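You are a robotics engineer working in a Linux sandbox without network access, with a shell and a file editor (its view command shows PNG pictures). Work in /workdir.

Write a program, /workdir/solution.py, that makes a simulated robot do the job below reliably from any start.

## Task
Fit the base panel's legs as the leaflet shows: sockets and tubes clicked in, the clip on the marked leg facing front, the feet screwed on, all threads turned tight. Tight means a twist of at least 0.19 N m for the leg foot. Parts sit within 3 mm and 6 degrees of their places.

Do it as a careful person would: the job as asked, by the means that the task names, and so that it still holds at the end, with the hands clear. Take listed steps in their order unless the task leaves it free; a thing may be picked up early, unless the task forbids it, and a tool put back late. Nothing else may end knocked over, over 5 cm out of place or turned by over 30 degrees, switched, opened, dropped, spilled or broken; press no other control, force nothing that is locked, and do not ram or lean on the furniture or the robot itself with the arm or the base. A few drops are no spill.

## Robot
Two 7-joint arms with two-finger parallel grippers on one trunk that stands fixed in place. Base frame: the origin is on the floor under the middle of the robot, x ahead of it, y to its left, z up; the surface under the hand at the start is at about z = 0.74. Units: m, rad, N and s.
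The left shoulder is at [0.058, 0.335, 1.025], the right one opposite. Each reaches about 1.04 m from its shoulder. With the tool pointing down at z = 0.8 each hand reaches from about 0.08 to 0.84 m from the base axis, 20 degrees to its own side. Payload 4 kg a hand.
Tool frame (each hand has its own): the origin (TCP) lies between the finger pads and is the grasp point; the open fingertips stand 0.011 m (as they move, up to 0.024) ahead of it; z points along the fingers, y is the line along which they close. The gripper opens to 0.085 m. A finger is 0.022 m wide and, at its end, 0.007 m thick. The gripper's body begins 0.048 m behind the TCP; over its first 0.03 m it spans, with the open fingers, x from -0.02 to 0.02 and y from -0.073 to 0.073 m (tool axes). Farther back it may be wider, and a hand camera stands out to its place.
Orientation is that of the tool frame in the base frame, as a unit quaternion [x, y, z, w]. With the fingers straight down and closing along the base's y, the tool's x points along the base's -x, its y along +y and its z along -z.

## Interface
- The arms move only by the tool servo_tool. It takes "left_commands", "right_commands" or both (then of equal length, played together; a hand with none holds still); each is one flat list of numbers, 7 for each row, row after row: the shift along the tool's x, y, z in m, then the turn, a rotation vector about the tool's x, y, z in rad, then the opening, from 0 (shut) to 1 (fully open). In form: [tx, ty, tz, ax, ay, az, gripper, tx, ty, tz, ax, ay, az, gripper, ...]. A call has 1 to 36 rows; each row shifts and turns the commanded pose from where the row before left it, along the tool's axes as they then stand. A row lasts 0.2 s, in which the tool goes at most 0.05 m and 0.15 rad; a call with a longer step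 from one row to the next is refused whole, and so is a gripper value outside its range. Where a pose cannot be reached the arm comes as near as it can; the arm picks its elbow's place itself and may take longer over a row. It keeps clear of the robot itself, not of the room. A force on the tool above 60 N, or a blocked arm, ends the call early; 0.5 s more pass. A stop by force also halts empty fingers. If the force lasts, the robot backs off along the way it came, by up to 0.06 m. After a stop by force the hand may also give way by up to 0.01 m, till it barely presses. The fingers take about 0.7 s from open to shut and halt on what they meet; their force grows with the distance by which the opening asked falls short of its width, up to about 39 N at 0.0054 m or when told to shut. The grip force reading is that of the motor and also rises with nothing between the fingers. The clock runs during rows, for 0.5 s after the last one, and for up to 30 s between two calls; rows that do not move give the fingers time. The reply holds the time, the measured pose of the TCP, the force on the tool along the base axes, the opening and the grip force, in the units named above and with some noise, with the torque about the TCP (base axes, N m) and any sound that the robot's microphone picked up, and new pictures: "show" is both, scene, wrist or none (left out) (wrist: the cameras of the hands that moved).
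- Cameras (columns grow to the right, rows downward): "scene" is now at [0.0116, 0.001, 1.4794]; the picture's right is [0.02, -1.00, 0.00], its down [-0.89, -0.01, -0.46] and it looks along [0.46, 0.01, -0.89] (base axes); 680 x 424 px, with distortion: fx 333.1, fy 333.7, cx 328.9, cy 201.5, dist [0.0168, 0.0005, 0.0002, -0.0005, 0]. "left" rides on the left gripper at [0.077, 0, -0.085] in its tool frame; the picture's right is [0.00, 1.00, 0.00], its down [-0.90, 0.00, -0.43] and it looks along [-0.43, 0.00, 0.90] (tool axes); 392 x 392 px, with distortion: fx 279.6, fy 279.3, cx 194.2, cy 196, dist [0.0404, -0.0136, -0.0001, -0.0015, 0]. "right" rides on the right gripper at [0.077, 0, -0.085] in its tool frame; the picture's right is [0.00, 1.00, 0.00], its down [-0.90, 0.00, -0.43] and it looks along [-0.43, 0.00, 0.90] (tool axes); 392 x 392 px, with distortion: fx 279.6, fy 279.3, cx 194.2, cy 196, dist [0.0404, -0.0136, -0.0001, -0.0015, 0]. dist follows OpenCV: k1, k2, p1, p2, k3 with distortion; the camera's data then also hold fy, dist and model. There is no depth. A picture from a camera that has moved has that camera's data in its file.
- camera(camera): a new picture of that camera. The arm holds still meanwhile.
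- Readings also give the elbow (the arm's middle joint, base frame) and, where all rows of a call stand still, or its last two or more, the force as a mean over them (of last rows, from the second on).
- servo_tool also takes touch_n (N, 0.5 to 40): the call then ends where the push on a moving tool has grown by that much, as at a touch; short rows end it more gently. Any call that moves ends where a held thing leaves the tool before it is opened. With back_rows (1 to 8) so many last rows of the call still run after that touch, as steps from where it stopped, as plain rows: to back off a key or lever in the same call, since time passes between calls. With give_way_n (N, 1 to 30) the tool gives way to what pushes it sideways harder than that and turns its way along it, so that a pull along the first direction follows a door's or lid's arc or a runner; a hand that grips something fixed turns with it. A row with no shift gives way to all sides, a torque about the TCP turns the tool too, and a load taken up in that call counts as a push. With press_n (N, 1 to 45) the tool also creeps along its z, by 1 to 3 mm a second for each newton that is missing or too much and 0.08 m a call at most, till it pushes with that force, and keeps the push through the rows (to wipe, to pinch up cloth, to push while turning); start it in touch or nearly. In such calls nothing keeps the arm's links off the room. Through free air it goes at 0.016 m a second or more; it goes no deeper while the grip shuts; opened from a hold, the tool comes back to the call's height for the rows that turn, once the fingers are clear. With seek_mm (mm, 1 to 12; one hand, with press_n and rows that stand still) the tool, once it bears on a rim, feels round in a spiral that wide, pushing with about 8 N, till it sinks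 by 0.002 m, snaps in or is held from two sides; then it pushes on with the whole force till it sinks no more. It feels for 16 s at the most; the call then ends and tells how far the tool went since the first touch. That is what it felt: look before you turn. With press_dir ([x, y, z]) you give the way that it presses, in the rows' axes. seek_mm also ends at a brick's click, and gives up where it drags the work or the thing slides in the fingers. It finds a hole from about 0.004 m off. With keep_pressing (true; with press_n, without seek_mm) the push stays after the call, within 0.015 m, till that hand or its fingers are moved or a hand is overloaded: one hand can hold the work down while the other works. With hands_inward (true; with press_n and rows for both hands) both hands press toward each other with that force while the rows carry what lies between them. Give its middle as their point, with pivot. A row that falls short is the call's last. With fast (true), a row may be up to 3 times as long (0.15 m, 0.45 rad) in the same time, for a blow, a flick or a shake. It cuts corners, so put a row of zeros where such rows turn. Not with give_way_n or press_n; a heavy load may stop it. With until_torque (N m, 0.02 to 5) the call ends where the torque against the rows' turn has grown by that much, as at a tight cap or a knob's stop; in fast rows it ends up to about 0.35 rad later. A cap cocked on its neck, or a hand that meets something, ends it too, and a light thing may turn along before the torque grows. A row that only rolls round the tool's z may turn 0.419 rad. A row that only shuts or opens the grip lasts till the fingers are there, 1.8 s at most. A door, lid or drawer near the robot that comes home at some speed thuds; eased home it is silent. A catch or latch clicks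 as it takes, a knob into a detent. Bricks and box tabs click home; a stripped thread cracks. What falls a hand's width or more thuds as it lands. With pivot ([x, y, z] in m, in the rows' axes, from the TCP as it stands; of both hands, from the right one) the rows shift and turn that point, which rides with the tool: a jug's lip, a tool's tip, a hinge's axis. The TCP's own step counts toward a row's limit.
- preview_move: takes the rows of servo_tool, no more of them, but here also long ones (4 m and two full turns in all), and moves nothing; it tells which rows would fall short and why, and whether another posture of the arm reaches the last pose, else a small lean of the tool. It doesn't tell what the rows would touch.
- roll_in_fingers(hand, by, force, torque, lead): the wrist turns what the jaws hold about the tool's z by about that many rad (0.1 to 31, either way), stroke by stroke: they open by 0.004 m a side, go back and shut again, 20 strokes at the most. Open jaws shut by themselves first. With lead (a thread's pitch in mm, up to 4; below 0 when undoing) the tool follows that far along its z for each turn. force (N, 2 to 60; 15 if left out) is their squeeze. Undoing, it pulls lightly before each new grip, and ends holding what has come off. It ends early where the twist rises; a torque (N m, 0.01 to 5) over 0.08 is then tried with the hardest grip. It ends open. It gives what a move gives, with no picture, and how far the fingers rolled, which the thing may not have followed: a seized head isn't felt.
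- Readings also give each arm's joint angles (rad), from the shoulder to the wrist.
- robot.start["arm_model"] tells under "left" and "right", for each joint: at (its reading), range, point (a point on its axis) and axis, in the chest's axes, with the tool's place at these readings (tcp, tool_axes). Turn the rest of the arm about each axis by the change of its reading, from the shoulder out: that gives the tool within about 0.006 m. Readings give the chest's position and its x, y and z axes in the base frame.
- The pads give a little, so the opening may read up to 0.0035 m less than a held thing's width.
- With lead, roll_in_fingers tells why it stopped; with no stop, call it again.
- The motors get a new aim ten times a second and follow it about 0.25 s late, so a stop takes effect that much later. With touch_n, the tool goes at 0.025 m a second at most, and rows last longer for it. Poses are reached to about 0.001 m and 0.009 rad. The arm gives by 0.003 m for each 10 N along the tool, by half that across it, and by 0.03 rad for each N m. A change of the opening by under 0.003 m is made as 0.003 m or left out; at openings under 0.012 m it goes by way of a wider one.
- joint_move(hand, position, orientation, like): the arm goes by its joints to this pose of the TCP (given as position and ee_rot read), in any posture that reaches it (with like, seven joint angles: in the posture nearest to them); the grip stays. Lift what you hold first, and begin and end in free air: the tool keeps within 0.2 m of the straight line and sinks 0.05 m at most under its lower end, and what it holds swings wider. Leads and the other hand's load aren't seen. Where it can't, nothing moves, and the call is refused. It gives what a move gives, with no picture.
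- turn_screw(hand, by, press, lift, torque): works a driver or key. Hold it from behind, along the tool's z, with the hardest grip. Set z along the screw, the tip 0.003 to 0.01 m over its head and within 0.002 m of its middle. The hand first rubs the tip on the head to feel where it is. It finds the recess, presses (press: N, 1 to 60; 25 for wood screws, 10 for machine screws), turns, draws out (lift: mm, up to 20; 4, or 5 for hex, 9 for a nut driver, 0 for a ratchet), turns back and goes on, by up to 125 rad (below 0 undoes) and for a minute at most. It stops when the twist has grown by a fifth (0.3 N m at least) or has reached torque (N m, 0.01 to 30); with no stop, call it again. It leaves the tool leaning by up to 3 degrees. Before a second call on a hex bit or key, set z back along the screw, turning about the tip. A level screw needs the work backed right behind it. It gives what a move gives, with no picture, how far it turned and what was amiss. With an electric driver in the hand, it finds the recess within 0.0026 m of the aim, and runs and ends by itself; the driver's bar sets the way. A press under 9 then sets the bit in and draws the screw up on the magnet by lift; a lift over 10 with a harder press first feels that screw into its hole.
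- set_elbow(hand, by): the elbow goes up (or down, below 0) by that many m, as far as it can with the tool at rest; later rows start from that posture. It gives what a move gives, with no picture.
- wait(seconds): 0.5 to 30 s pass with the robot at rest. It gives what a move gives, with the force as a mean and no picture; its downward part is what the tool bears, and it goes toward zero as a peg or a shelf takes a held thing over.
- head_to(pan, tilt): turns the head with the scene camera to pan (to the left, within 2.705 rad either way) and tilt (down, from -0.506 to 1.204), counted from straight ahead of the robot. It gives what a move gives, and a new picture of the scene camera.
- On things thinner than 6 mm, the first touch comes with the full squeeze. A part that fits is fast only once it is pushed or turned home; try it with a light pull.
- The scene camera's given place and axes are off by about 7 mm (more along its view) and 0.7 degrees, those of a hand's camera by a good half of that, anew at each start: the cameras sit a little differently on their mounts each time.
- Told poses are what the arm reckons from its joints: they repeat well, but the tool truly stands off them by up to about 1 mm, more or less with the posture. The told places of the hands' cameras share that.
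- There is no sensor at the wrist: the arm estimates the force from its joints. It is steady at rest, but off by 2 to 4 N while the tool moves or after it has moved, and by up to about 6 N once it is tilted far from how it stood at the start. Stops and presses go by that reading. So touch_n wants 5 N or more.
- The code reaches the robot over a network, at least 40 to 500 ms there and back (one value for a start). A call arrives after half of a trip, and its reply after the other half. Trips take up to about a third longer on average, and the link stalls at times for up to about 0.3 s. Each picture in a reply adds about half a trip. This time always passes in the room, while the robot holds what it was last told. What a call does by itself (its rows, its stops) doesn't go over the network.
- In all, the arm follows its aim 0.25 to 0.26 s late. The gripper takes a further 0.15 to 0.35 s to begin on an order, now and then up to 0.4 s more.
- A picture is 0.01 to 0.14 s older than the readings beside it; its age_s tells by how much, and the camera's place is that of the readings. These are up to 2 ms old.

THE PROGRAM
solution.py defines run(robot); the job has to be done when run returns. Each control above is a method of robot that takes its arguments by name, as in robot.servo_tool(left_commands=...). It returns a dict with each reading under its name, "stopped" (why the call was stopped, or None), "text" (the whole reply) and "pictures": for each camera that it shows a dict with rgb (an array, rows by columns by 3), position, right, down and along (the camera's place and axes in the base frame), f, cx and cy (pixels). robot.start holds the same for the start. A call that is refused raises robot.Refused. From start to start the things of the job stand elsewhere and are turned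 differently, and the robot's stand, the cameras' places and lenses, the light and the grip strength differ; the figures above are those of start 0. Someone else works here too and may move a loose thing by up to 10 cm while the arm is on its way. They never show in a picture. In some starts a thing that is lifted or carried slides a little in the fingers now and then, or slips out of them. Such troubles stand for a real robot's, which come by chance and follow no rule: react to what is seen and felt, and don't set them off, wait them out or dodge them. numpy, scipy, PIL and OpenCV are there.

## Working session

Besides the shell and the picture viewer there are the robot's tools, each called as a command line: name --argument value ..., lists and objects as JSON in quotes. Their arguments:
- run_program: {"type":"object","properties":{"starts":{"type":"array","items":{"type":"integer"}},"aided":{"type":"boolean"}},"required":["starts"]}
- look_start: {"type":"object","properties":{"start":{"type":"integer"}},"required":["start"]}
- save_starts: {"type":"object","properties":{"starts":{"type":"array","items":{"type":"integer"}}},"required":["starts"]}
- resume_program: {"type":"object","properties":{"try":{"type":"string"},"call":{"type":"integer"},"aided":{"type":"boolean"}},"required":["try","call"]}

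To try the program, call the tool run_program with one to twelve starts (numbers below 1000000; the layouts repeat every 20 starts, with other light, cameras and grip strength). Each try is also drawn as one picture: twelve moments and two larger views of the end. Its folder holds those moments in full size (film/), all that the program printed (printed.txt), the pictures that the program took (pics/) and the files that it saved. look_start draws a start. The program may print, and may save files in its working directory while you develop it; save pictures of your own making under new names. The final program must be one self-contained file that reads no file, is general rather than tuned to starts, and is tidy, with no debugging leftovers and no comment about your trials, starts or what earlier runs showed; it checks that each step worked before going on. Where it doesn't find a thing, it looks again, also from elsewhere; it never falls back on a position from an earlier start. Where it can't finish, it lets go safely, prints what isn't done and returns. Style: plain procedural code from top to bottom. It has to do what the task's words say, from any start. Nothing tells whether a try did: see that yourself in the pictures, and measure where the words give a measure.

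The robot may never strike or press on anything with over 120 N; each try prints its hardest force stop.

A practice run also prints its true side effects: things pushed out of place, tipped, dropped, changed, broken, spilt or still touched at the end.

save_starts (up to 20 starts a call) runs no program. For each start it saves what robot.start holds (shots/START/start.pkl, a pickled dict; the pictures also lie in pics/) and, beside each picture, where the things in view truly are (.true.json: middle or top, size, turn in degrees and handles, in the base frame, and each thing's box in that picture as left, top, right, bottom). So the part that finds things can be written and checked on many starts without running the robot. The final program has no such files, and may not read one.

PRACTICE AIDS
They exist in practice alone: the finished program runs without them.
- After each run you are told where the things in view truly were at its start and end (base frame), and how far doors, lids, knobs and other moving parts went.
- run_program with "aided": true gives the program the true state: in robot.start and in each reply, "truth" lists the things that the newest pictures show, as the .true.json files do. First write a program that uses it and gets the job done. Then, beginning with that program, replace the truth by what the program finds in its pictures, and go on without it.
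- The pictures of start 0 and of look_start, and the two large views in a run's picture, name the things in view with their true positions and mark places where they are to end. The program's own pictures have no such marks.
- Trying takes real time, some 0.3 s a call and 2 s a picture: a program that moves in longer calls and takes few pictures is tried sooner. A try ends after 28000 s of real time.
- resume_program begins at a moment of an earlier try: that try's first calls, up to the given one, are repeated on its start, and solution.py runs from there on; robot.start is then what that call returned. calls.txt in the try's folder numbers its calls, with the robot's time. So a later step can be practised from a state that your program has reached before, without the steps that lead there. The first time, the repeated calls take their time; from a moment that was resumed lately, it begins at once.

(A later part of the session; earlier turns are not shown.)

```bash
cd /workdir; cat src/j_act.py src/z_run.py
```

```text
# ---------------------------------------------------------------- taking and putting down

def shut_on(held):
    set_grip(0)
    if abs(reading("grip_width") - held["width"]) > 0.004:
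        set_grip(held["width"] + SPARE_OPENING)
        raise Setback(f"the fingers have missed the {held['kind']}")
    state["held"] = held


def close_on(kind, grasp):
    """Comes down on a part from above its grasp pose and shuts the fingers on it."""
    if np.dot((1, 0.05), apart(shift(z=APPROACH) @ grasp["tool"], state["aim"])) > 0.015:
        go(shift(z=APPROACH) @ grasp["tool"])
    set_grip(grasp["width"] + SPARE_OPENING)
    slide(shift(z=0.045) @ grasp["tool"])
    slide(shift(z=0.03) @ grasp["tool"])
    if slide(grasp["tool"], 0.005, touch_n=8) and apart(grasp["tool"], tool_pose())[0] > 0.004:
        raise Setback(f"the fingers have met something on their way to the {kind}")
    shut_on(dict(grasp, kind=kind))
    state["held"]["grip"] = inv(tool_pose()) @ grasp["tool"] @ grasp["grip"]


def let_go():
    width, state["held"] = state["held"]["width"], None
    set_grip(width + SPARE_OPENING)


def take(part, legs, grasp):
    """Looks at a part from the side and from above, lifts it and sees how it sits in the fingers."""
    def regrasp(near):
        found = choose_grasp(part, legs, [state["hand"]], near)
        if found is None:
            raise Setback(f"the {kind} can't be gripped where it is")
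        return found

    kind = part["kind"]
    use_hand(grasp["hand"])
    if kind == "tube" and np.sin(tilt(part["pose"])) > 0.7:
        axis = np.arctan2(part["pose"][1, 2], part["pose"][0, 2])
        views = [look_at(middle_of(part), (axis, axis + np.pi), 45, 0.24)]
    else:
        views = [look_at(middle_of(part), lean_and_twist(grasp["tool"])[1] + np.radians((-80, 80)), 30)]
    part = locate(part, views)
    grasp = regrasp(None)
    go(shift(z=APPROACH) @ grasp["tool"])
    views.append(look())
    part = locate(part, views)
    grasp = regrasp(grasp["tool"])
    close_on(kind, grasp)
    state["loose"] = [other for other in state["loose"] if other is not part]
    rise(0.1 if kind == "socket" else APPROACH, 0.015)
    view = look()
    see_grip(view)
    if kind == "socket" and tilt(part["pose"]) < 0.1:
        see_pegs(view, part["pose"])


def put_down():
    """Lays the held part on a free spot, as upright and as handy for the next grasp as may be."""
    held, others = state["held"], known_parts()
    poses, costs = restings(held["kind"], held, free_spots(state["hand"], others), others)
    if not np.isfinite(costs.min()):
        raise Setback(f"there is no place to put the {held['kind']} down")
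    tool = poses[costs.argmin()] @ inv(held["grip"])
    go(shift(z=0.04) @ tool)
    slide(shift(z=0.012) @ tool)
    slide(shift(z=-0.004) @ tool, 0.003, touch_n=6)
    state["loose"].append(dict(kind=held["kind"], pose=poses[costs.argmin()], merit=1, odds=1, views=0))
    let_go()
    rise(APPROACH)


# ---------------------------------------------------------------- setting parts on their legs

# How far above its seat a part may seem to stand when it has found its way in.
ENTERED = {"socket": 0.006, "tube": 0.012, "clip": 0.05, "foot": 0.019}


def height_over(home):
    return (tool_pose() @ state["held"]["grip"])[2, 3] - home[2, 3]


def press(force, rows, **options):
    """Pushes the held part straight down with this force."""
    play([state["aim"]] * rows, press_n=force, press_dir=(state["aim"][:3, :3].T @ -UP).tolist(), **options)


def hover(leg, twist):
    """Brings the held part above and beside its leg, to where the hand's camera sees past it."""
    kind = state["held"]["kind"]
    mouth = shift(z=MOUTH_HEIGHT[kind]) @ seat(kind, leg)
    tool = mouth @ spin(twist) @ inv(state["held"]["grip"])
    ahead = unit(tool[:3, 0] * (1, 1, 0))
    offsets = block((-0.05, -0.03, 0, 0.04), (0, -0.05, 0.05), (0.03, 0.05, 0.08, 0.12))
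    tools = frame(pos=offsets @ [ahead, np.cross(UP, ahead), UP]) @ tool
    marks = np.vstack([apply(mouth, disc(0.022, 0)), apply(seat("socket", leg), disc(0.035, 0))])[::3]
    go(easiest(tools, 8 * norm(offsets, axis=1) - 4 * share_in_sight(tools, marks, balls_now()), balls_now()))


def is_in(home):
    return state["clicked"] or height_over(home) < ENTERED[state["held"]["kind"]]


def lower(home, twist):
    """Lowers the held part onto its seat from just over the mouth, with a light push if it catches on the rim."""
    kind = state["held"]["kind"]
    tool = home @ spin(twist) @ inv(state["held"]["grip"])
    lowest = shift(z=CLIP_DROP if kind == "clip" else -0.003) @ tool
    slide(shift(z=MOUTH_HEIGHT[kind] + 0.005) @ tool)
    slide(lowest, 0.003, touch_n=7)
    if not is_in(home):
        press(12, 6)
    if kind == "clip" and CLIP_DROP + 0.003 < height_over(home) < MOUTH_HEIGHT[kind] - 0.004:
        slide(shift(z=lowest[2, 3] - state["aim"][2, 3]) @ state["aim"], 0.003, touch_n=12)


def set_in(leg, twist, feel_round):
    """Sets the held part on its leg, turned by the twist. Returns whether it has found its way in.

    A part that catches because it has slid in the fingers is aimed anew.
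    """
    held = state["held"]
    kind, mouth = held["kind"], MOUTH_HEIGHT[held["kind"]]
    hover(leg, twist)
    view = look()
    see_grip(view)
    home = see_seat(view, kind, leg)
    go(shift(z=mouth + 0.016) @ home @ spin(twist) @ inv(held["grip"]))
    state["clicked"] = False
    for again in (True, True, False):
        grip = held["grip"]
        lower(home, twist)
        if not is_in(home):
            see_grip(look())
        if is_in(home) or not again or np.dot((1, 0.03), apart(grip, held["grip"])) < 0.002:
            break
        rise(0.008)
    if feel_round and not is_in(home):
        press(12, 6, seek_mm=3)
    if is_in(home):
        return True
    rise(mouth + HOVER - height_over(home), 0.01)
    return False


def place(legs):
    """Sets the held part on the handiest of these legs, or puts it down if it can't go to any as it is held."""
    held = state["held"]
    kind = held["kind"]
    for attempt in range(5):
        if kind == "socket" and attempt:
            held["grip"] = held["grip"] @ spin(np.pi / 2)  # its hidden pegs may stand the other way
        cost, leg, twist = min((cost + 0.5 * (leg != held["leg"]), leg, twist)
                               for leg in legs for twist, cost in zip(*fittings(kind, leg, held)))
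        if held["leg"] is None or not np.isfinite(cost):
            put_down()
            return
        held["leg"] = leg
        if set_in(leg, twist, feel_round=attempt > 1):
            state["fitted"][kind, leg], state["pending"] = shift(z=ENTRY_HEIGHT[kind]), (kind, leg)
            return
    raise Setback(f"the {kind} does not go in")


def see_standing(view, kind, leg):
    """The offset from its seat in which the part stands on this leg. One that is gone counts as loose again."""
    offset = standing(view, kind, leg)
    if offset is None:
        bearings = lean_and_twist(state["aim"])[1] + np.radians((-90, 90))
        offset = standing(look_at(apply(seat(kind, leg), [MIDDLE[kind]])[0], bearings, 35), kind, leg)
    if offset is None:
        del state["fitted"][kind, leg]
        state["pending"] = None
        raise Setback(f"the {kind} is not on its leg")
    return offset


def grip_standing(kind, leg):
    """Takes hold of the part that stands on this leg; of any but the clip with the fingers straight down."""
    part = dict(kind=kind, pose=seat(kind, leg) @ state["fitted"][kind, leg])
    others = [other for other in known_parts() if (other["kind"], other.get("leg")) != (kind, leg)]
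    options = [grasp for grasp in grasps(part, SIDE, others)
               if grasp["width"] == HOLDS[kind][0][2] and (kind == "clip" or slant(grasp["tool"]) < 0.02)]
    if not options:
        raise Setback(f"the {kind} can't be gripped on its leg")
    grasp = min(options, key=lambda grasp: grasp["cost"] + (grasp["hand"] != state["hand"])
                + 0.05 * apart(state["aim"], grasp["tool"])[1])
    use_hand(grasp["hand"])
    go(shift(z=APPROACH) @ grasp["tool"])
    view = look()
    home = see_seat(view, kind, leg)
    offset = see_standing(view, kind, leg)
    if kind == "clip" or abs(offset - state["fitted"][kind, leg])[2, 3] > 0.003:
        state["fitted"][kind, leg] = offset
    close_on(kind, dict(grasp, tool=home @ state["fitted"][kind, leg] @ inv(grasp["grip"])))


# ---------------------------------------------------------------- making parts fast

TIGHT = 0.5  # N m; 0.19 are asked for, and the reading may be off by 0.3
SLOW_TURN = 2.6  # the last part of the thread, in rad, is turned slowly


def click_home():
    """Presses the held part down, harder and harder, till it is heard to click."""
    for force in (30, 45):
        if not state["clicked"]:
            press(force, 10)
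    if not state["clicked"]:
        slide(shift(z=-0.003) @ state["aim"], 0.001)
    press(3, 10)
    if not state["clicked"]:
        raise Setback(f"the {state['held']['kind']} has not clicked in")


def wrist_roll():
    return SIDE[state["hand"]] * reading("joint angles")[6]


def roll_room(direction, limit):
    """How far the hand can roll about the leg till its wrist is at this limit or the furniture is in the way."""
    angles = np.arange(0, 1.08 * (limit - direction * wrist_roll()), 0.05)
    blocked = clearance(hand_balls(FULL_OPENING), state["aim"] @ spin(direction * angles), state["furniture"]) < 0.008
    return max(angles[~np.maximum.accumulate(blocked)], default=0.0)


def roll(angle, step, **options):
    """Rolls the tool clockwise, following the thread if it holds the foot. Returns why it stopped early, or None."""
    angles = np.linspace(0, angle, int(abs(angle) / step) + 2)[1:]
    lead = np.outer(angles * THREAD_LEAD * bool(state["held"]), UP)
    return play(state["aim"] @ spin(angles) @ frame(pos=lead), **options)


def feels_tight(idle):
    """Turns on in tiny steps and tells whether the twist climbs, or stays, well over its idle reading."""
    twists = [0.0] * 3
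    for _ in range(7):
        play([state["aim"] @ spin(0.012)])
        twists.append(reading("moment")[2] - idle)
        if twists[-1] > TIGHT + 0.2 or min(twists[-4:]) > TIGHT:
            return True
    return False


def screw_home(leg):
    """Turns the held foot in, stroke by stroke and slowly at the end, till it is tight."""
    held, idle = state["held"], [reading("moment")[2]]
    to_go = state["fitted"]["foot", leg][2, 3] / THREAD_LEAD
    for _ in range(60):
        fast = to_go > SLOW_TURN + 0.1
        limit = 2.3 if fast else 1.7
        if roll_room(1, limit) < (1.0 if fast else 0.3):
            let_go()
            roll(-roll_room(-1, limit), 0.4)
            shut_on(held)
        angle, before = min(roll_room(1, limit), to_go - SLOW_TURN if fast else 0.3), wrist_roll()
        stopped = roll(angle, 0.14 if fast else 0.04, until_torque=0.9 if fast else 0.5)
        to_go -= wrist_roll() - before if stopped else angle
        state["fitted"]["foot", leg] = shift(z=max(to_go, 0) * THREAD_LEAD)
        if (stopped or reading("moment")[2] - np.median(idle) > TIGHT) and feels_tight(np.median(idle)):
            if to_go < 2 * np.pi:
                return
            roll(before - wrist_roll() - 0.3, 0.1)
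            raise Setback("the foot has jammed in its thread")
        idle.append(reading("moment")[2])
    raise Setback("the foot has not come tight")


def make_fast(kind, leg):
    """Brings the part that stands on this leg home, lets go of it and looks at the result."""
    askew = {"clip": np.inf, "foot": 0.05}.get(kind, 0.25)
    if state["held"] and slant(state["aim"]) > askew and not state["clicked"]:
        let_go()
        rise(APPROACH)
    if not state["held"]:
        grip_standing(kind, leg)
    if kind == "foot":
        screw_home(leg)
    elif kind == "clip":
        grip = state["held"]["grip"]
        slide(state["aim"] @ grip @ inv(state["fitted"][kind, leg]) @ inv(grip), 0.002, touch_n=7)
    else:
        click_home()
    state["fitted"][kind, leg] = np.eye(4)
    state.update(pending=(kind, leg) if kind == "clip" else None, clicked=False)
    let_go()
    rise(APPROACH + 0.02)
    view = look()
    track_panel(view)
    offset = see_standing(view, kind, leg) if kind == "clip" else standing(view, kind, leg)
    if kind in ("clip", "foot") and offset is not None and (offset[2, 3] > 0.004 or abs(heading(offset)) > 0.05):
        state["fitted"][kind, leg], state["pending"] = offset, (kind, leg)
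        raise Setback(f"the {kind} is not home")
    state["pending"] = None
# ---------------------------------------------------------------- the job

def fit_next(kind):
    """Takes one more part of this kind to a leg; those that lie awkwardly go first, while there is a choice of legs."""
    legs = open_legs(kind)
    plans = [(choose_grasp(part, legs, list(SIDE)), part) for part in state["loose"] if part["kind"] == kind]
    plans = [(grasp["total"] - 6 * (grasp["leg"] is not None and tilt(part["pose"]) > 0.5), grasp, part)
             for grasp, part in plans if grasp is not None]
    if not plans:
        raise Setback(f"no {kind} is in sight and in reach")
    _, grasp, part = min(plans, key=lambda plan: plan[0])
    state["failed"].append(grasp["tool"])
    take(part, legs, grasp)
    state["failed"].pop()
    place(legs)


def back_off():
    """Gets the working hand clear after a setback; a part that stands on its leg is left there."""
    if state["hand"]:
        if state["held"] and state["pending"]:
            let_go()
        elif not state["held"] and state["opening"] == 0:
            set_grip(0.065)
        rise(APPROACH if state["aim"][2, 3] < SAFE_HEIGHT - APPROACH else 0)


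def empty_hand():
    if state["held"]:
        use_hand(state["held"]["hand"])
        put_down()


def undone():
    """The kinds of the parts that are not yet fast, in the leaflet's order."""
    return [kind for kind in COUNT for _ in range(unfitted(kind) + (kind in (state["pending"] or ())))]


def run(robot):
    state.update(robot=robot, reading=dict(robot.start), chest=np.array(robot.start["chest position"]), table=0.74,
                 mounts={}, casts={}, panel=None, top=None, marked=None, furniture=[], boards=[], loose=[],
                 fitted={}, pending=None, failed=[], hand=None, held=None, opening=FULL_OPENING, clicked=False)
    for hand in SIDE:
        state["hand"] = hand
        state["aim"] = tool_pose()
        slide(shift(-0.08, 0, SAFE_HEIGHT - state["aim"][2, 3]) @ state["aim"])
        swing_to(PARKED)
    state["hand"] = None

    setbacks, upset = 0, False
    for _ in range(70):
        if not undone() or setbacks > 6:
            break
        kind = undone()[0]
        try:
            if upset:
                back_off()
            if state["marked"] is None:
                first_survey()
            elif upset:
                survey(kind, thorough=setbacks % 3 == 2)
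                empty_hand()
            upset = False
            if state["pending"] is None:
                fit_next(kind)
            if state["pending"] is not None:
                make_fast(*state["pending"])
                setbacks = 0
        except Setback as setback:
            print(f"Setback: {setback}.")
            setbacks, upset = setbacks + 1, True

    for step in (back_off, empty_hand, park):
        with suppress(Setback):
            step()
    missing = ", ".join(f"{undone().count(kind)} x {kind}" for kind in COUNT if kind in undone())
    print(f"Not fitted: {missing}." if missing else "All sockets, tubes, the clip and the feet are fitted.")
```

```bash
cd /workdir; cat src/i_look.py src/h_move.py
```

```text
# ---------------------------------------------------------------- looking

SEARCH_PLACES = [(0.3, 0.5), (0.58, 0.5), (0.62, 0.3), (0.3, 0.3), (0.3, 0.08), (0.52, 0.08)]


def look():
    hand = state["hand"]
    return make_view(hand, call("camera", camera=hand)["pictures"][hand], tool_pose(), float(reading("grip_width")))


def look_over_table():
    park()
    return make_view("scene", call("camera", camera="scene")["pictures"]["scene"])


def look_at(target, bearings, dip=25, distance=0.22):
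    """A view of the target along one of these bearings, about that many degrees off the vertical."""
    options = block(np.atleast_1d(bearings), np.radians((0, -20, 20, -45, 45)), np.radians((0, -10, 10)))
    options = np.vstack([np.c_[options, np.full(len(options), extra)] for extra in (0, 0.05)])
    bearing, swerve, nod, extra = options.T
    tools = (shift(*target) @ spin(bearing + swerve) @ pitch(np.arctan2(-SIGHT[0], SIGHT[2]) - np.radians(dip) - nod)
             @ frame(DOWN, (0, 0, 0)) @ frame(pos=-LENS - np.outer(distance + extra, SIGHT)))
    sight = [(*LENS + SIGHT * along, 0.002) for along in np.arange(0.04, distance - 0.075, 0.02)]
    costs = 2 * np.abs(swerve) + 3 * np.abs(nod) + 8 * extra + 0.15 * apart(state["aim"], tools)[1]
    go(easiest(tools, costs, np.vstack([balls_now(), sight])))
    return look()


def looks_at(stations):
    """The views from those of these stations that the hand can get to."""
    views = []
    for station in stations:
        with suppress(Setback):
            views.append(look_at(*station))
    return views


def sweep(places):
    side = SIDE[state["hand"]]
    return looks_at(((x, y, state["table"] + 0.02), np.radians(70) * side, 15, 0.36) for x, y in places)


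def find_panel(scene):
    """Finds the panel in a picture of the scene camera; a panel that has not moved keeps its finer pose."""
    guess = guess_panel(scene)
    if state["panel"] is not None:
        options = [state["panel"]] + ([] if guess is None else [guess])
        options = [fit_panel([scene], option, 0.01, (10, 6, 3, 2, 1.5)) for option in options]
        pose = max(options, key=lambda option: option[1])[0]
        if np.dot((1, 0.15), apart(pose, state["panel"])) > 0.003:
            state["panel"] = pose
    elif guess is not None:
        state["panel"] = fit_pose([scene], panel_faces(), guess, [0.02, 0.02, 0, 0, 0, 0.1])[0]


def map_table(scene, views=()):
    leaflet = find_leaflet(scene)
    state["furniture"] = [leaflet] if leaflet else []
    state["top"], cartons = find_table(scene)
    state["furniture"] += cartons
    update_parts([scene, *views])
    state["boards"] = find_boards(scene)


def first_survey():
    """Finds the panel and the parts, and with the panel as a gauge, how the three cameras sit on their mounts."""
    for pan, nod in ((0, 1.05), (0, 0.85), (0.4, 1.0), (-0.4, 1.0)):
        call("head_to", pan=pan, tilt=nod)
        scene = look_over_table()
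        find_panel(scene)
        if state["panel"] is not None:
            break
    else:
        raise Setback("the panel is not in sight")
    map_table(scene)
    middle, gauges, views = state["panel"][:3, 3], [scene], []
    for hand in sorted(SIDE, key=lambda hand: sum(SIDE[hand] * middle_of(part)[1] > 0 for part in state["loose"] if part["kind"] == "socket")):
        use_hand(hand)
        side = SIDE[hand]
        views += sweep((x, middle[1] + 0.35 * side) for x in (0.33, 0.55))
        corner = min(apply(state["panel"], LEGS), key=lambda leg: norm(leg[:2] - (0.36, 0.12 * side)))
        gauges += looks_at([(middle, np.radians(90) * side, 10, 0.4)]
                           + [(corner, np.radians(bearing) * side, dip) for bearing, dip in ((190, 25), (100, 35), (10, 25))])
    share = calibrate([masked(view, parts_mask(view, state["loose"], 8)) for view in gauges])
    state["marked"] = marked_leg(gauges[::-1])
    if share < 0.4 or state["marked"] is None or len(state["mounts"]) < 3:
        state.update(mounts={}, marked=None, loose=[])
        raise Setback("the pictures of the panel don't agree")
    map_table(scene, views + gauges[1:])


def survey(kind, thorough):
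    """Looks the table over again; if asked, or if a part of this kind is missing, from the hands too."""
    scene = look_over_table()
    find_panel(scene)
    for leg in open_legs(kind) if kind != "socket" and not state["held"] else []:
        offset = standing(scene, kind, leg)
        if offset is not None and state["pending"] is None:
            state["fitted"][kind, leg], state["pending"] = offset, (kind, leg)
    map_table(scene)
    for hand, side in SIDE.items():
        missing = sum(part["kind"] == kind for part in state["loose"]) < unfitted(kind)
        if (thorough or missing) and not state["held"]:
            use_hand(hand)
            update_parts([scene, *sweep((x, y * side) for x, y in SEARCH_PLACES)])


def fit_panel(views, pose, spread, reaches):
    """Fits the panel's place on the table to its marks and the parts on it.

    Also returns how many points of their outlines fit, and how many are in sight.
    """
    def moved(steps):
        return nudge(pose, np.r_[steps[:2], 0, 0, 0, steps[2]], pose[:3, 3])

    def seen(steps, view):
        return inv(camera_pose(view)) @ moved(steps)

    parts = [dict(part, pose=pose @ inv(state["panel"]) @ part["pose"]) for part in fitted_parts()]
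    legs = black_solids(parts, pose)
    sightings = []
    for view in views:
        view = masked(view, parts_mask(view, state["loose"] + held_parts(view), 4))
        sightings += [(masked(view, parts_mask(view, parts, 4)), panel_faces(), partial(seen, view=view)),
                      (view, [("black", legs)], partial(seen, view=view))]
    steps, share, count = fit_outlines(sightings, (spread, spread, 6 * spread), reaches)
    in_sight = sum(len(outline(view, solids, place(steps))[0]) for view, faces, place in sightings for _, solids in faces)
    return moved(steps), count * ramp(share, 0.2, 0.5), in_sight


def black_solids(parts, pose):
    """The solids of the black parts that show above the panel, in the frame of this pose."""
    return [apply(inv(pose) @ part["pose"], solid) for part in parts if part["kind"] != "clip"
            for solid in SOLIDS[part["kind"]] if solid[:, 2].min() >= 0]


def track_panel(view):
    """Follows the panel, which lies loose and shifts a little as it is worked on."""
    near = fit_panel([view], state["panel"], 0.002, (4, 3, 2, 1.5))
    far = fit_panel([view], state["panel"], 0.01, (24, 16, 10, 6, 3, 2, 1.5))
    pose, count, _ = far if far[1] > 1.1 * near[1] else near
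    if count > 30:
        state["panel"] = pose
    elif near[2] > 80:
        raise Setback("the panel is not where it was")


def standing(view, kind, leg):
    """The offset from its seat in which this kind of part stands on this leg, or None if the view shows none."""
    home, offset = seat(kind, leg), state["fitted"].get((kind, leg), shift(z=ENTRY_HEIGHT[kind]))
    bare = (kind, "socket") if kind == "clip" else (kind,)
    others = [part for part in known_parts() if part.get("leg") != leg or part["kind"] not in bare]
    spread = (0.0004, 0.0004, 0.005, 0.005, 0.005, 0.1 if kind == "clip" else 0.01)
    part = refit(dict(kind=kind, pose=home @ offset), [view], others, spread)
    if part is None or part["merit"] < 0.55:
        return None
    offset = inv(home) @ part["pose"]
    return shift(z=offset[2, 3]) @ spin(heading(offset) * (kind == "clip"))


def see_seat(view, kind, leg):
    """The seat of this kind of part on this leg, measured on what is there to take it."""
    track_panel(view)
    others = [part for part in known_parts() if part.get("leg") != leg or part["kind"] == "clip"]
    view, home = masked(view, parts_mask(view, others + held_parts(view), 4)), seat(kind, leg)
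    solids = black_solids([part for part in fitted_parts() if part["leg"] == leg], home)
    solids = solids or [disc(0.005, 0, x) for x in (-PEG_X, PEG_X)]
    return fit_pose([view], [("black", solids)], home, (0.001, 0.001, 0, 0, 0, 0), (3, 2, 1.5))[0]


def held_parts(view):
    held = state["held"]
    return [dict(kind=held["kind"], pose=view["tool"] @ held["grip"])] if held and view["tool"] is not None else []


def see_grip(view):
    """Measures how the held part sits in the fingers; it may have slid or turned."""
    held, tool = state["held"], view["tool"]
    kind = held["kind"]
    view = masked(view, parts_mask(view, [part for part in known_parts() if part["kind"] != "clip"], 2))
    pads = np.array([0.0, 0.0, 0.008])
    spread = np.array([0.001, 0.0003, 0.001, 0.005, 0.015, 0.005 if kind == "clip" else 0.05])

    def fit(slip, looseness, reaches):
        start = tool @ nudge(held["grip"], slip, pads)
        return fit_pose([view], faces_of(kind, start), start, spread * (looseness, 1, looseness, 1, looseness, 1),
                        reaches, tool[:3, :3], apply(inv(start) @ tool, [pads])[0])

    slips = np.diag([0.006, 0, 0.008, 0, 0.15, 0.1 * (kind == "socket")])
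    slips = np.unique(np.vstack([slips, -slips]), axis=0)
    still = fit(np.zeros(6), 1, (6, 4, 3, 2, 1.5))
    slid = max((fit(slip, 5, (10, 8, 6, 4, 3, 2, 1.5)) for slip in slips), key=lambda found: found[2])
    pose, _, count = slid if slid[2] > 1.2 * still[2] else still
    if count > 15:
        held["grip"] = inv(tool) @ pose


def is_closed_on_top(view, pose):
    """Whether the view shows that the tube's closed end is the one that its pose takes for the open one."""
    eye = apply(inv(pose), [camera_pose(view)[:3, 3]])[0]
    end = 0.1 * (eye[2] > 0.05)
    bore, rim = (project(view, apply(pose, lathe(*rings))) for rings in (((0.004, end), (0.008, end)), ((0.0137, end),)))
    bore, rim = bore[~is_hidden(view, bore)], rim[~is_hidden(view, rim)]
    if abs(eye[2] - 0.05) - 0.05 < 0.3 * norm(eye - (0, 0, end)) or len(bore) < 60 or len(rim) < 20:
        return None
    is_open = np.percentile(-sample(view["black"], bore), 20) < 0.55 * np.median(-sample(view["black"], rim))
    return is_open != (end > 0)


def locate(part, views):
    """The loose part as these views show it, if it still stands about where it stood."""
    update_parts(views)
    found = [other for other in state["loose"] if other["kind"] == part["kind"] and norm(middle_of(other) - middle_of(part)) < 0.04]
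    found = min(found, key=lambda other: norm(middle_of(other) - middle_of(part)), default=None)
    if found is not None:
        others = [other for other in known_parts() if other is not found]
        found.update(refit(found, views, others, (0.003, 0.003, 0.002, 0.04, 0.04, 0.1) if len(views) > 1 else RESTING) or {})
        check = refit(found, views[-1:], others, (0.0005, 0.0005, 0.0005, 0.005, 0.005, 0.005))
        if check is not None and check["merit"] > 0.5:
            if part["kind"] == "tube" and is_closed_on_top(views[0], found["pose"]):
                found["pose"] = found["pose"] @ shift(z=0.1) @ pitch(np.pi)
            return found
    raise Setback(f"the {part['kind']} is not where it was")


def see_pegs(view, place):
    """Sets the held socket's pegs, and those of its neighbours, along the holes that it has left in its board."""
    def darkness(pose):
        holes = project(view, apply(pose, np.vstack([disc(0.002, 0, x) for x in (-PEG_X, PEG_X)])))
        return np.median(sample(view["black"], holes))

    if darkness(place @ spin(np.pi / 2)) > darkness(place) + 0.1:
        place, state["held"]["grip"] = place @ spin(np.pi / 2), state["held"]["grip"] @ spin(np.pi / 2)
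    for part in state["loose"]:
        if part["kind"] == "socket" and tilt(part["pose"]) < 0.1 and abs(wrap(heading(part["pose"]) - heading(place), np.pi)) > np.pi / 4:
            part["pose"] = part["pose"] @ spin(np.pi / 2)


# ---------------------------------------------------------------- moving; one hand works while the other is parked

# Places high over the table for the left hand: x, y, the twist in degrees, and the arm's posture there.
READY = (0.42, 0.32, 70, [-0.39, 0.66, -1.0, 1.43, 0.56, 1.35, 1.3])
PARKED = (0.27, 0.62, 120, [-1.3, 0.1, -0.4, 1.75, 0.0, 1.3, 1.7])
SAFE_HEIGHT = 1.08


def call(control, **arguments):
    robot = state["robot"]
    try:
        reply = getattr(robot, control)(**arguments)
    except robot.Refused as refusal:
        raise Setback(f"{control} was refused ({refusal})") from None
    state["reading"].update(reply)
    state["clicked"] |= "heard: snap" in reply["text"]
    held = state["held"]
    if held and ("left the tool" in (reply.get("stopped") or "")
                 or state["reading"][held["hand"] + "_grip_width"] < held["width"] - 0.015):
        state.update(held=None, aim=tool_pose() if state["hand"] else None)
        raise Setback(f"the {held['kind']} has slipped out of the fingers")
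    return reply


def reading(name):
    return np.asarray(state["reading"][f"{state['hand']}_{name}"])


def tool_pose():
    return frame(Rotation.from_quat(reading("ee_rot")).as_matrix(), reading("position"))


def balls_now():
    return hand_balls(state["held"]["width"] if state["held"] else state["opening"], state["held"])


def aim_after(asked, stopped):
    """The pose that the next rows start from. Friction leaves the measured orientation off it by a little."""
    tool = tool_pose()
    lag = rotvec(asked[:3, :3].T @ tool[:3, :3])
    reset = norm(lag) > 0.02 or "measured one" in (stopped or "")
    return frame(asked[:3, :3] @ turn(lag * (1 if reset else 0.15)), tool[:3, 3])


def play(poses, **options):
    """Leads the tool through the poses, a row each. Returns why it stopped early, or None."""
    for first in range(0, len(poses), 36):
        chain = np.concatenate([[state["aim"]], poses[first:first + 36]])
        steps = inv(chain[:-1]) @ chain[1:]
        rows = np.c_[steps[:, :3, 3], rotvec(steps[:, :3, :3]), np.full(len(steps), state["opening"] / FULL_OPENING)]
        stopped = call("servo_tool", **{state["hand"] + "_commands": rows.ravel().tolist()}, **options)["stopped"]
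        state["aim"] = aim_after(chain[-1], stopped)
        if stopped:
            return stopped
    return None


def set_grip(width):
    state["opening"] = min(width, FULL_OPENING)
    play([state["aim"]])


def slide(goal, step=0.025, **options):
    """Moves the tool straight to the goal and lets it come to rest. Returns why it stopped early, or None."""
    return play(np.concatenate([glide(state["aim"], goal, step=step), [goal]]), **options)


def rise(height, step=0.025):
    slide(within_reach(state["hand"], np.array([shift(z=height) @ state["aim"]]))[0], step)


def go(goal):
    """Takes the tool to the goal through free air."""
    for _ in range(3):
        route = find_route(state["hand"], state["aim"], goal, reading("joint angles")[6], balls_now())
        if route is None:
            raise Setback("there is no free way for the hand")
        legs = zip([state["aim"], *route], [*route, goal])
        if "force" in (play(np.concatenate([glide(start, end, step=0.048) for start, end in legs])) or ""):
            raise Setback("the hand has bumped into something")
        distance, angle = apart(goal, tool_pose())
        if distance < 0.006 and angle < 0.03:
            return
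    raise Setback("the hand has fallen short of its goal")


def easiest(tools, costs, balls):
    """The cheapest of these tool poses among those that are in reach and in free air."""
    costs = costs + strain(state["hand"], tools) + burden(clearance(balls, tools, obstacles()), 0.03, 0.008)
    if not np.isfinite(costs.min()):
        raise Setback("the hand has no room there")
    return tools[costs.argmin()]


def station(place):
    (x, y, twist, _), side = place, SIDE[state["hand"]]
    return shift(x, y * side, SAFE_HEIGHT) @ spin(np.radians(twist) * side) @ frame(DOWN)


def swing_to(place):
    """Takes the arm to a station by its joints, which also sets its elbow right."""
    tool = station(place)
    call("joint_move", hand=state["hand"], position=tool[:3, 3].tolist(),
         orientation=Rotation.from_matrix(tool[:3, :3]).as_quat().tolist(), like=place[3])
    state["aim"] = aim_after(tool, None)


def withdraw():
    """Takes the working hand up and away from the things on the table."""
    try:
        go(station(READY))
    except Setback:
        rise(max(SAFE_HEIGHT - state["aim"][2, 3], 0))


def park():
    """Takes the working hand, if there is one, out of the way to the robot's side."""
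    if state["hand"]:
        withdraw()
        swing_to(PARKED)
        state["hand"] = None


def use_hand(hand):
    """Makes this the working hand; unless it holds a part, it opens as it moves."""
    if hand != state["hand"]:
        park()
        state["hand"] = hand
        swing_to(READY)
    elif reading("joint angles")[1] < 0:
        withdraw()
        swing_to(READY)
    if not state["held"]:
        state["opening"] = FULL_OPENING
```

```bash
cd /workdir; cat src/g_plan.py src/f_reach.py
```

```text
# ---------------------------------------------------------------- choosing grasps

# Where the pads take a part: the point between them in the part's frame, how far behind the fingertips
# it lies, the part's width there, the step in degrees between grasps round its axis, and a cost.
HOLDS = {
    "socket": [((0, 0, 0.0185), 0.012, 0.042, 90, 0), ((0, 0, 0.022), 0.012, 0.042, 90, 0.2),
               ((0, 0, 0.02), 0.006, 0.042, 90, 0.6), ((0, 0, 0.002), 0.01, 0.056, 90, 3)],
    "tube": [((0, 0, 0.064), 0.019, 0.033, 15, 0), ((0, 0, 0.078), 0.019, 0.033, 15, 0.1),
             ((0, 0, 0.064), 0.007, 0.033, 15, 0.3), ((0, 0, 0.048), 0.007, 0.033, 15, 0.6),
             ((0, 0, 0.08), 0.007, 0.033, 15, 0.6)],
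    "clip": [((0, -0.0097, 0.014), 0.009, 0.0605, 180, 0)],
    "foot": [((0, 0, 0.0455), 0.016, 0.058, 15, 0), ((0, 0, 0.0455), 0.009, 0.058, 15, 0.3),
             ((0, 0, 0.028), 0.007, 0.035, 15, 3)],
}
SPARE_OPENING = 0.014
MOUTH_HEIGHT = {"socket": 0.01, "tube": 0.023, "clip": 0.077, "foot": 0.022}
CLIP_DROP = 0.016
HOVER = 0.025
APPROACH = 0.07
AWKWARD, DETOUR = 4.5, 2.0


def upright_roll(part):
    """The part's pose, with a round part rolled about its axis so that its y axis lies level."""
    pose = part["pose"]
    if part["kind"] in ("tube", "foot") and 0.05 < tilt(pose) < np.pi - 0.05:
        return pose @ spin(np.arctan2(pose[2, 1], pose[2, 0]))
    return pose


def grasps(part, hands, others):
    """Ways to take the part: the hand, the part's pose in the tool's frame, its width there and a cost."""
    pose, things, found = upright_roll(part), obstacles(others), []
    for point, depth, width, step, cost in HOLDS[part["kind"]]:
        rolls, leans = np.radians(np.array(list(itertools.product(range(0, 360, step), range(-180, 180, 6))))).T
        tools = pose @ shift(*point) @ spin(rolls) @ frame(DOWN) @ pitch(-leans) @ shift(z=depth - fingertip(width))
        tools = tools[(tools[:, 2, 2] < -0.45) & (np.abs(tools[:, 2, 1]) < 0.25 + 0.2 * (part["kind"] == "socket"))]
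        for hand in hands:
            costs = cost + np.maximum(strain(hand, tools), strain(hand, shift(z=APPROACH) @ tools))
            ways, costs = tools[np.isfinite(costs)], costs[np.isfinite(costs)]
            if not len(ways):
                continue
            balls = hand_balls(width + SPARE_OPENING)
            descent = np.array([shift(z=rise) @ ways for rise in (0, 0.015, 0.03, 0.05, APPROACH)])
            costs += burden(clearance(balls, descent, things[1:]).min(axis=0), 0.012, 0.002)
            costs += 0.2 * burden(np.minimum(clearance(balls, descent, part_obstacles(part)).min(axis=0),
                                             clearance(hand_balls(width), ways, things[:1])), 0.003, 0.0015)
            costs += slant(ways) ** 2 + 4 * np.abs(ways[:, 2, 1])
            found += [dict(hand=hand, grip=inv(way) @ pose, width=width, cost=cost, tool=way)
                      for way, cost in zip(ways, costs) if np.isfinite(cost)]
    return sorted(found, key=lambda grasp: grasp["cost"])


def placing_costs(hand, tools, width, rise, things):
    """The cost of bringing the tool down to each of these poses from that far above, and of letting go there."""
    costs = np.maximum(strain(hand, tools), strain(hand, shift(z=rise) @ tools))
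    ok = np.isfinite(costs)
    if ok.any():
        descent = np.array([shift(z=share * rise) @ tools[ok] for share in (0, 0.5, 1)])
        costs[ok] += burden(clearance(hand_balls(width + SPARE_OPENING), descent, things).min(axis=0), 0.02, 0.004)
    return costs


def fittings(kind, leg, grasp):
    """The turns of the part about its leg in which this grasp can fit it, with their costs."""
    turns = np.radians(np.arange(0, 360, {"socket": 180, "clip": 360}.get(kind, 15)))
    seats = seat(kind, leg) @ shift(z=CLIP_DROP * (kind == "clip")) @ spin(turns)
    tools = seats @ inv(grasp["grip"])
    things = obstacles([part for part in known_parts() if part.get("leg") != leg])[2:]
    costs = placing_costs(grasp["hand"], tools, grasp["width"], MOUTH_HEIGHT[kind] + HOVER, things)
    body = hand_balls(grasp["width"])
    costs += burden(clearance(body[body[:, 2] < -0.05], tools, [panel_box()]), 0.02, 0.008)
    eyes = apply(tools, [LENS])[:, 0]
    beyond = seats[:, :3, 3] + unit((seats[:, :3, 3] - eyes) * (1, 1, 0)) * 0.07
    costs += 0.4 * np.array([not covers(panel_box(), point) for point in beyond])
    return turns, costs + 3 * slant(tools) ** 2


def free_spots(hand, others):
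    """Level places with room around them, on the table or on the panel, the handiest first."""
    spots = block(np.arange(0.28, 0.6, 0.03), np.arange(-0.48, 0.49, 0.03), (0,))
    spots[:, 2] = [supports(spot)[0] for spot in spots]
    rings = np.vstack([disc(radius, 0.01)[::2] for radius in (0.01, 0.04, 0.07)])
    free = clearance(np.c_[rings, np.full(len(rings), 0.006)], frame(pos=spots), obstacles(others)) > 0.002
    level = [all(covers(state["top"], edge) and covers(panel_box(), edge) == covers(panel_box(), spot)
                 for edge in spot + disc(0.07, 0)[::6]) for spot in spots]
    spots = spots[free & level]
    return spots[np.argsort(norm(spots[:, :2] - (0.42, 0.2 * SIDE[hand]), axis=1))][:40:4]


def restings(kind, grasp, spots, others):
    """The poses in which this grasp can put the part down, with costs that favour an easy next grasp."""
    poses = []
    for roll, lean, _, _ in RESTS[kind]:
        rest = settle(kind, Rotation.from_euler("xy", (roll, lean), degrees=True).as_matrix(), np.zeros(3), 0)
        rolled = rest @ spin(np.radians(np.arange(0, 360, {"socket": 180, "clip": 360}.get(kind, 5))))
        tools = rolled @ inv(grasp["grip"])
        best = np.argmin(tools[:, 2, 2] + 3 * np.abs(tools[:, 2, 1]))
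        if tools[best, 2, 2] < -0.4:
            poses += [shift(*spot) @ turned @ rolled[best] for spot in spots for turned in spin(np.arange(12) * np.pi / 6)]
    if not poses:
        return [None], np.array([np.inf])
    poses = np.array(poses)
    tools, tilts = poses @ inv(grasp["grip"]), np.arccos(np.clip(poses[:, 2, 2], -1, 1))
    costs = placing_costs(grasp["hand"], tools, grasp["width"], APPROACH, obstacles(others)[2:])
    costs += 0.2 * burden(clearance(hand_balls(grasp["width"]), tools, obstacles([])[:2]), 0.003, 0.0015)
    halfway = frame(turn(unit(np.cross(UP, poses[:, :3, 2])) * np.minimum(tilts / 2, 0.9)[:, None]) @ DOWN, poses[:, :3, 3])
    return poses, costs + slant(tools) ** 2 + 2 * tilts + np.minimum(strain(grasp["hand"], halfway, any_roll=True), 3)


def choose_grasp(part, legs, hands, near=None):
    """The cheapest grasp with which the part can go straight to one of these legs, or None.

    Where there is none, or only an awkward one, the grasp is for putting the part down in a better way, and
    has no leg. A grasp near a given tool pose is preferred, and one near a grasp that has failed is avoided.
    """
    kind, others = part["kind"], [other for other in known_parts() if other is not part]
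    options = grasps(part, hands, others)
    for grasp in options:
        grasp["cost"] += 0.6 * (grasp["hand"] != state["hand"])
        grasp["cost"] += 0 if near is None else np.dot((20, 2), apart(near, grasp["tool"]))
        grasp["cost"] += 1.5 * sum(np.dot((30, 1.5), apart(failed, grasp["tool"])) < 1 for failed in state["failed"])
    options.sort(key=lambda grasp: grasp["cost"])
    best = dict(total=np.inf)
    for grasp in options:
        lean = slant(grasp["grip"])
        if grasp["width"] == HOLDS[kind][0][2] and lean < 1.65 and grasp["cost"] + 3 * lean ** 2 < best["total"]:
            for leg in legs:
                total = grasp["cost"] + fittings(kind, leg, grasp)[1].min()
                best = dict(grasp, leg=leg, total=total) if total < best["total"] else best
    if best["total"] > AWKWARD:
        spots = {hand: free_spots(hand, others) for hand in hands}
        for grasp in options[:300:5]:
            total = DETOUR + grasp["cost"]
            if total < best["total"]:
                total += restings(kind, grasp, spots[grasp["hand"]], others)[1].min()
            best = dict(grasp, leg=None, total=total) if total < best["total"] else best
    return best if np.isfinite(best["total"]) else None
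# ---------------------------------------------------------------- reach and clearance

UPPER_ARM, FOREARM, HAND_LENGTH = 0.4215, 0.3145, 0.3095
NEAREST, FARTHEST = 0.25, 0.727
FULL_OPENING = 0.085
LENS, SIGHT = np.array([0.077, 0.0, -0.085]), np.array([-0.431, 0.0, 0.902])

# Balls (x, y, z, radius) that wrap a carried part.
WRAPS = {
    "socket": [(0, 0, 0.01, 0.023)] + [(x, y, 0.002, 0.012) for x in (-0.02, 0.02) for y in (-0.02, 0.02)],
    "tube": [(0, 0, z, 0.018) for z in np.linspace(0.012, 0.088, 5)],
    "clip": [(0, 0, 0.009, 0.022), (-0.013, -0.036, 0.011, 0.014), (0.013, -0.036, 0.011, 0.014)],
    "foot": [(0, 0, 0.01, 0.012), (0, 0, 0.04, 0.03)],
}


def wrist_span(hand, tools):
    shoulder = state["chest"] + (0.058, 0.335 * SIDE[hand], 0)
    return tools[..., :3, 3] - HAND_LENGTH * tools[..., :3, 2] - shoulder


def posture(hand, tools, swivel=0.3):
    """Shoulder-to-wrist distance and the three wrist joints for tool poses, with the elbow up and swung out."""
    fingers, closing, span = tools[..., :3, 2], tools[..., :3, 1], wrist_span(hand, tools)
    reach = norm(span, axis=-1, keepdims=True)
    along = span / reach
    up = unit(UP - along * along[..., 2:])
    outward = np.cos(swivel) * up + np.sin(swivel) * SIDE[hand] * np.cross(up, along)
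    ahead = np.clip((reach ** 2 + UPPER_ARM ** 2 - FOREARM ** 2) / (2 * reach), -UPPER_ARM, UPPER_ARM)
    forearm = unit(span - ahead * along - np.sqrt(UPPER_ARM ** 2 - ahead ** 2) * outward)
    elbow_hinge, wrist_hinge = np.cross(along, outward), unit(np.cross(fingers, forearm))

    def angle(a, b, axis):
        return np.arctan2((np.cross(a, b) * axis).sum(axis=-1), (a * b).sum(axis=-1))

    bend = np.arccos(np.clip((forearm * fingers).sum(axis=-1), -1, 1))
    return reach[..., 0], angle(elbow_hinge, wrist_hinge, forearm), bend, SIDE[hand] * angle(wrist_hinge, closing, fingers)


def burden(value, easy, limit):
    """0 up to the easy value, rising to 1 at the limit, and infinite beyond it."""
    share = np.maximum((value - easy) / (limit - easy), 0)
    return np.where(share > 1, np.inf, share ** 2)


def strain(hand, tools, any_roll=False):
    """How hard the tool poses are for the arm: 0 for easy, infinite for out of reach."""
    total = burden(wrist_span(hand, tools)[..., 0], 0.16, 0.08)
    for swivel in (0.1, 0.45):
        reach, twist, bend, roll = posture(hand, tools, swivel)
        total = total + 0.5 * (burden(reach, 0.69, FARTHEST + 0.001) + burden(reach, 0.28, NEAREST - 0.001)
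                               + burden(bend, 1.8, 2.0) + burden(bend, 0.4, 0.12) + burden(np.abs(twist), 1.5, 2.5)
                               + (0 if any_roll else burden(np.abs(roll), 2.3, 2.9)))
    return total


def hand_balls(width, held=None):
    """Balls (x, y, z, radius) in the tool's frame that wrap the hand, the wrist, the cameras and a held part."""
    y, tip = width / 2, fingertip(width)
    half = [(x, y + 0.00375, tip - z, 0.00375) for x in (-0.0078, 0, 0.0078) for z in (0.0034, 0.013, 0.023, 0.033)]
    half += [(0, y + 0.008, tip - 0.018, 0.007), (0, 0.03, -0.085, 0.028), (0.058, 0.025, -0.17, 0.028)]
    half += [(side * x, *rest) for side in (-1, 1) for x, *rest in (
        (0.006, y + 0.011, tip - 0.032, 0.009), (0.008, y + 0.015, tip - 0.048, 0.013),
        (0.006, 0.6 * y + 0.03, -0.06, 0.017), (0.008, 0.022, -0.056, 0.013), (0.008, 0.007, -0.056, 0.013))]
    middle = [(0, 0, -0.105, 0.04), (0, 0, -0.14, 0.047), (0, 0, -0.19, 0.048), (0, 0, -0.24, 0.05), (0, 0, -0.3, 0.06),
              (0.085, 0, -0.098, 0.024), (0.055, 0, -0.12, 0.022)]
    balls = np.vstack([half, np.array(half) * (1, -1, 1, 1), middle])
    if held is not None:
        wrap_balls = np.array(WRAPS[held["kind"]], float)
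        balls = np.vstack([balls, np.c_[apply(held["grip"], wrap_balls[:, :3]), wrap_balls[:, 3]]])
    return balls


def part_obstacles(part):
    """A part as boxes and cylinders; a socket's ribs and pegs are left out."""
    obstacles = []
    for solid in SOLIDS[part["kind"]][:2 if part["kind"] == "socket" else None]:
        low, high = solid.min(axis=0), solid.max(axis=0)
        obstacles.append(dict(pose=part["pose"] @ shift(*(low + high) / 2), half=(high - low) / 2, round=len(solid) > 8))
    return obstacles


def obstacles(parts=None):
    """All that stands on the table, with these parts (the known ones by default), and the table itself."""
    table = dict(pose=shift(z=state["table"] - 1), half=np.array([5.0, 5.0, 1.0]))
    parts = known_parts() if parts is None else parts
    return [table, panel_box()] + state["boards"] + state["furniture"] + [o for p in parts for o in part_obstacles(p)]


def clearance(balls, tools, things):
    """For each tool pose, the least gap between the balls and the things; gaps over 0.06 m count as 0.06 m."""
    points = apply(tools, balls[:, :3]).astype(np.float32)
    least = np.full(points.shape[:-1], 0.06, np.float32)
    for thing in things:
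        near = ((points - thing["pose"][:3, 3].astype(np.float32)) ** 2).sum(axis=-1) < (norm(thing["half"]) + 0.12) ** 2
        local = np.abs(apply(inv(thing["pose"]), points[near]))
        if thing.get("round"):
            excess = np.c_[np.hypot(local[:, 0], local[:, 1]), local[:, 2]] - thing["half"][1:]
        else:
            excess = local - thing["half"]
        gap = norm(np.maximum(excess, 0), axis=1) + np.minimum(excess.max(axis=1), 0)
        least[near] = np.minimum(least[near], gap - np.broadcast_to(balls[:, 3], near.shape)[near])
    return least.min(axis=-1)


def share_in_sight(tools, points, balls):
    """For each tool pose, the share of the points that its camera has in the picture and that no ball hides."""
    rays, centres = apply(inv(tools), points) - LENS, balls[:, :3] - LENS
    along = unit(rays) @ centres.T
    hidden = (along > 0.03) & (along < norm(rays, axis=-1)[..., None])
    hidden &= (centres ** 2).sum(axis=1) - along ** 2 < balls[:, 3] ** 2
    return ((unit(rays) @ SIGHT > np.cos(0.56)) & ~hidden.any(axis=-1)).mean(axis=-1)


def lean_and_twist(pose):
    """A tool's orientation as a lean away from straight down after a twist about the vertical."""
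    lean = unit(np.cross(-UP, pose[:3, 2])) * slant(pose)
    return lean, heading(turn(-lean) @ pose[:3, :3] @ DOWN)


def glide(start, end, turns=0, step=0.035):
    """Poses from one (left out) to another, with that many extra turns about the vertical."""
    (lean0, twist0), (lean1, twist1) = lean_and_twist(start), lean_and_twist(end)
    twist = wrap(twist1 - twist0) + 2 * np.pi * turns
    count = max(norm((end - start)[:3, 3]) / step, (abs(twist) + norm(lean1 - lean0)) / 0.14)
    share = np.linspace(0, 1, int(count) + 2)[1:, None]
    return frame(turn(lean0 + share * (lean1 - lean0)) @ turn(UP * (twist0 + share * twist)) @ DOWN,
                 start[:3, 3] + share * (end - start)[:3, 3])


def within_reach(hand, tools):
    """The tool poses, moved level toward or away from the shoulder where they lie out of reach."""
    span = wrist_span(hand, tools)
    level = norm(span[:, :2], axis=1)
    limits = [np.sqrt(np.maximum(limit ** 2 - span[:, 2] ** 2, 0.03)) for limit in (NEAREST, FARTHEST)]
    tools = tools.copy()
    tools[:, :2, 3] += span[:, :2] * (np.clip(level, *limits) / level - 1)[:, None]
    return tools


def find_route(hand, start, goal, roll, balls):
    """The easiest free way for the tool: straight, or up, across and down, if need be by an easy posture."""
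    things = obstacles()
    margin = min(0.015, clearance(balls, np.array([start, goal]), things).min() - 0.003)
    top, best = max(start[2, 3], goal[2, 3]), (np.inf, None)
    for by_hub, height in itertools.product((False, True), [None] + [top + rise for rise in (0, 0.04, 0.08, 0.13, 0.2)]):
        ends = [end if height is None else shift(z=height - end[2, 3]) @ end for end in (start, goal)]
        for turns in (0, -1, 1):
            across = glide(*ends, turns)
            if by_hub:
                hub = shift(0.42, 0.2 * SIDE[hand], across[len(across) // 2, 2, 3])
                hub = hub @ spin(lean_and_twist(across[len(across) // 2])[1]) @ frame(DOWN)
                across = np.concatenate([glide(ends[0], hub), glide(hub, ends[1])])
            path = np.concatenate([glide(start, ends[0]), ends[:1], across, ends[1:], glide(ends[1], goal)])
            path = np.concatenate([within_reach(hand, path[:-1]), [goal]])
            rolls = np.unwrap(posture(hand, np.concatenate([[start], path]))[3])
            rolls += roll - rolls[0] - wrap(roll - rolls[0])
            cost = 0.02 * len(path) + np.minimum(strain(hand, path, any_roll=True), 6).max()
            cost += 30 * max(np.abs(rolls[3:]).max() - max(2.8, abs(rolls[0])), 0)
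            if cost < best[0] and abs(rolls[-1]) < np.pi:
                gaps = clearance(balls, path, things)
                cost += ramp(gaps, 0.035, 0.015).sum() * 0.05
                if cost < best[0] and gaps.min() > margin:
                    best = (cost, path)
    return best[1] if best[0] < 12 else None
```

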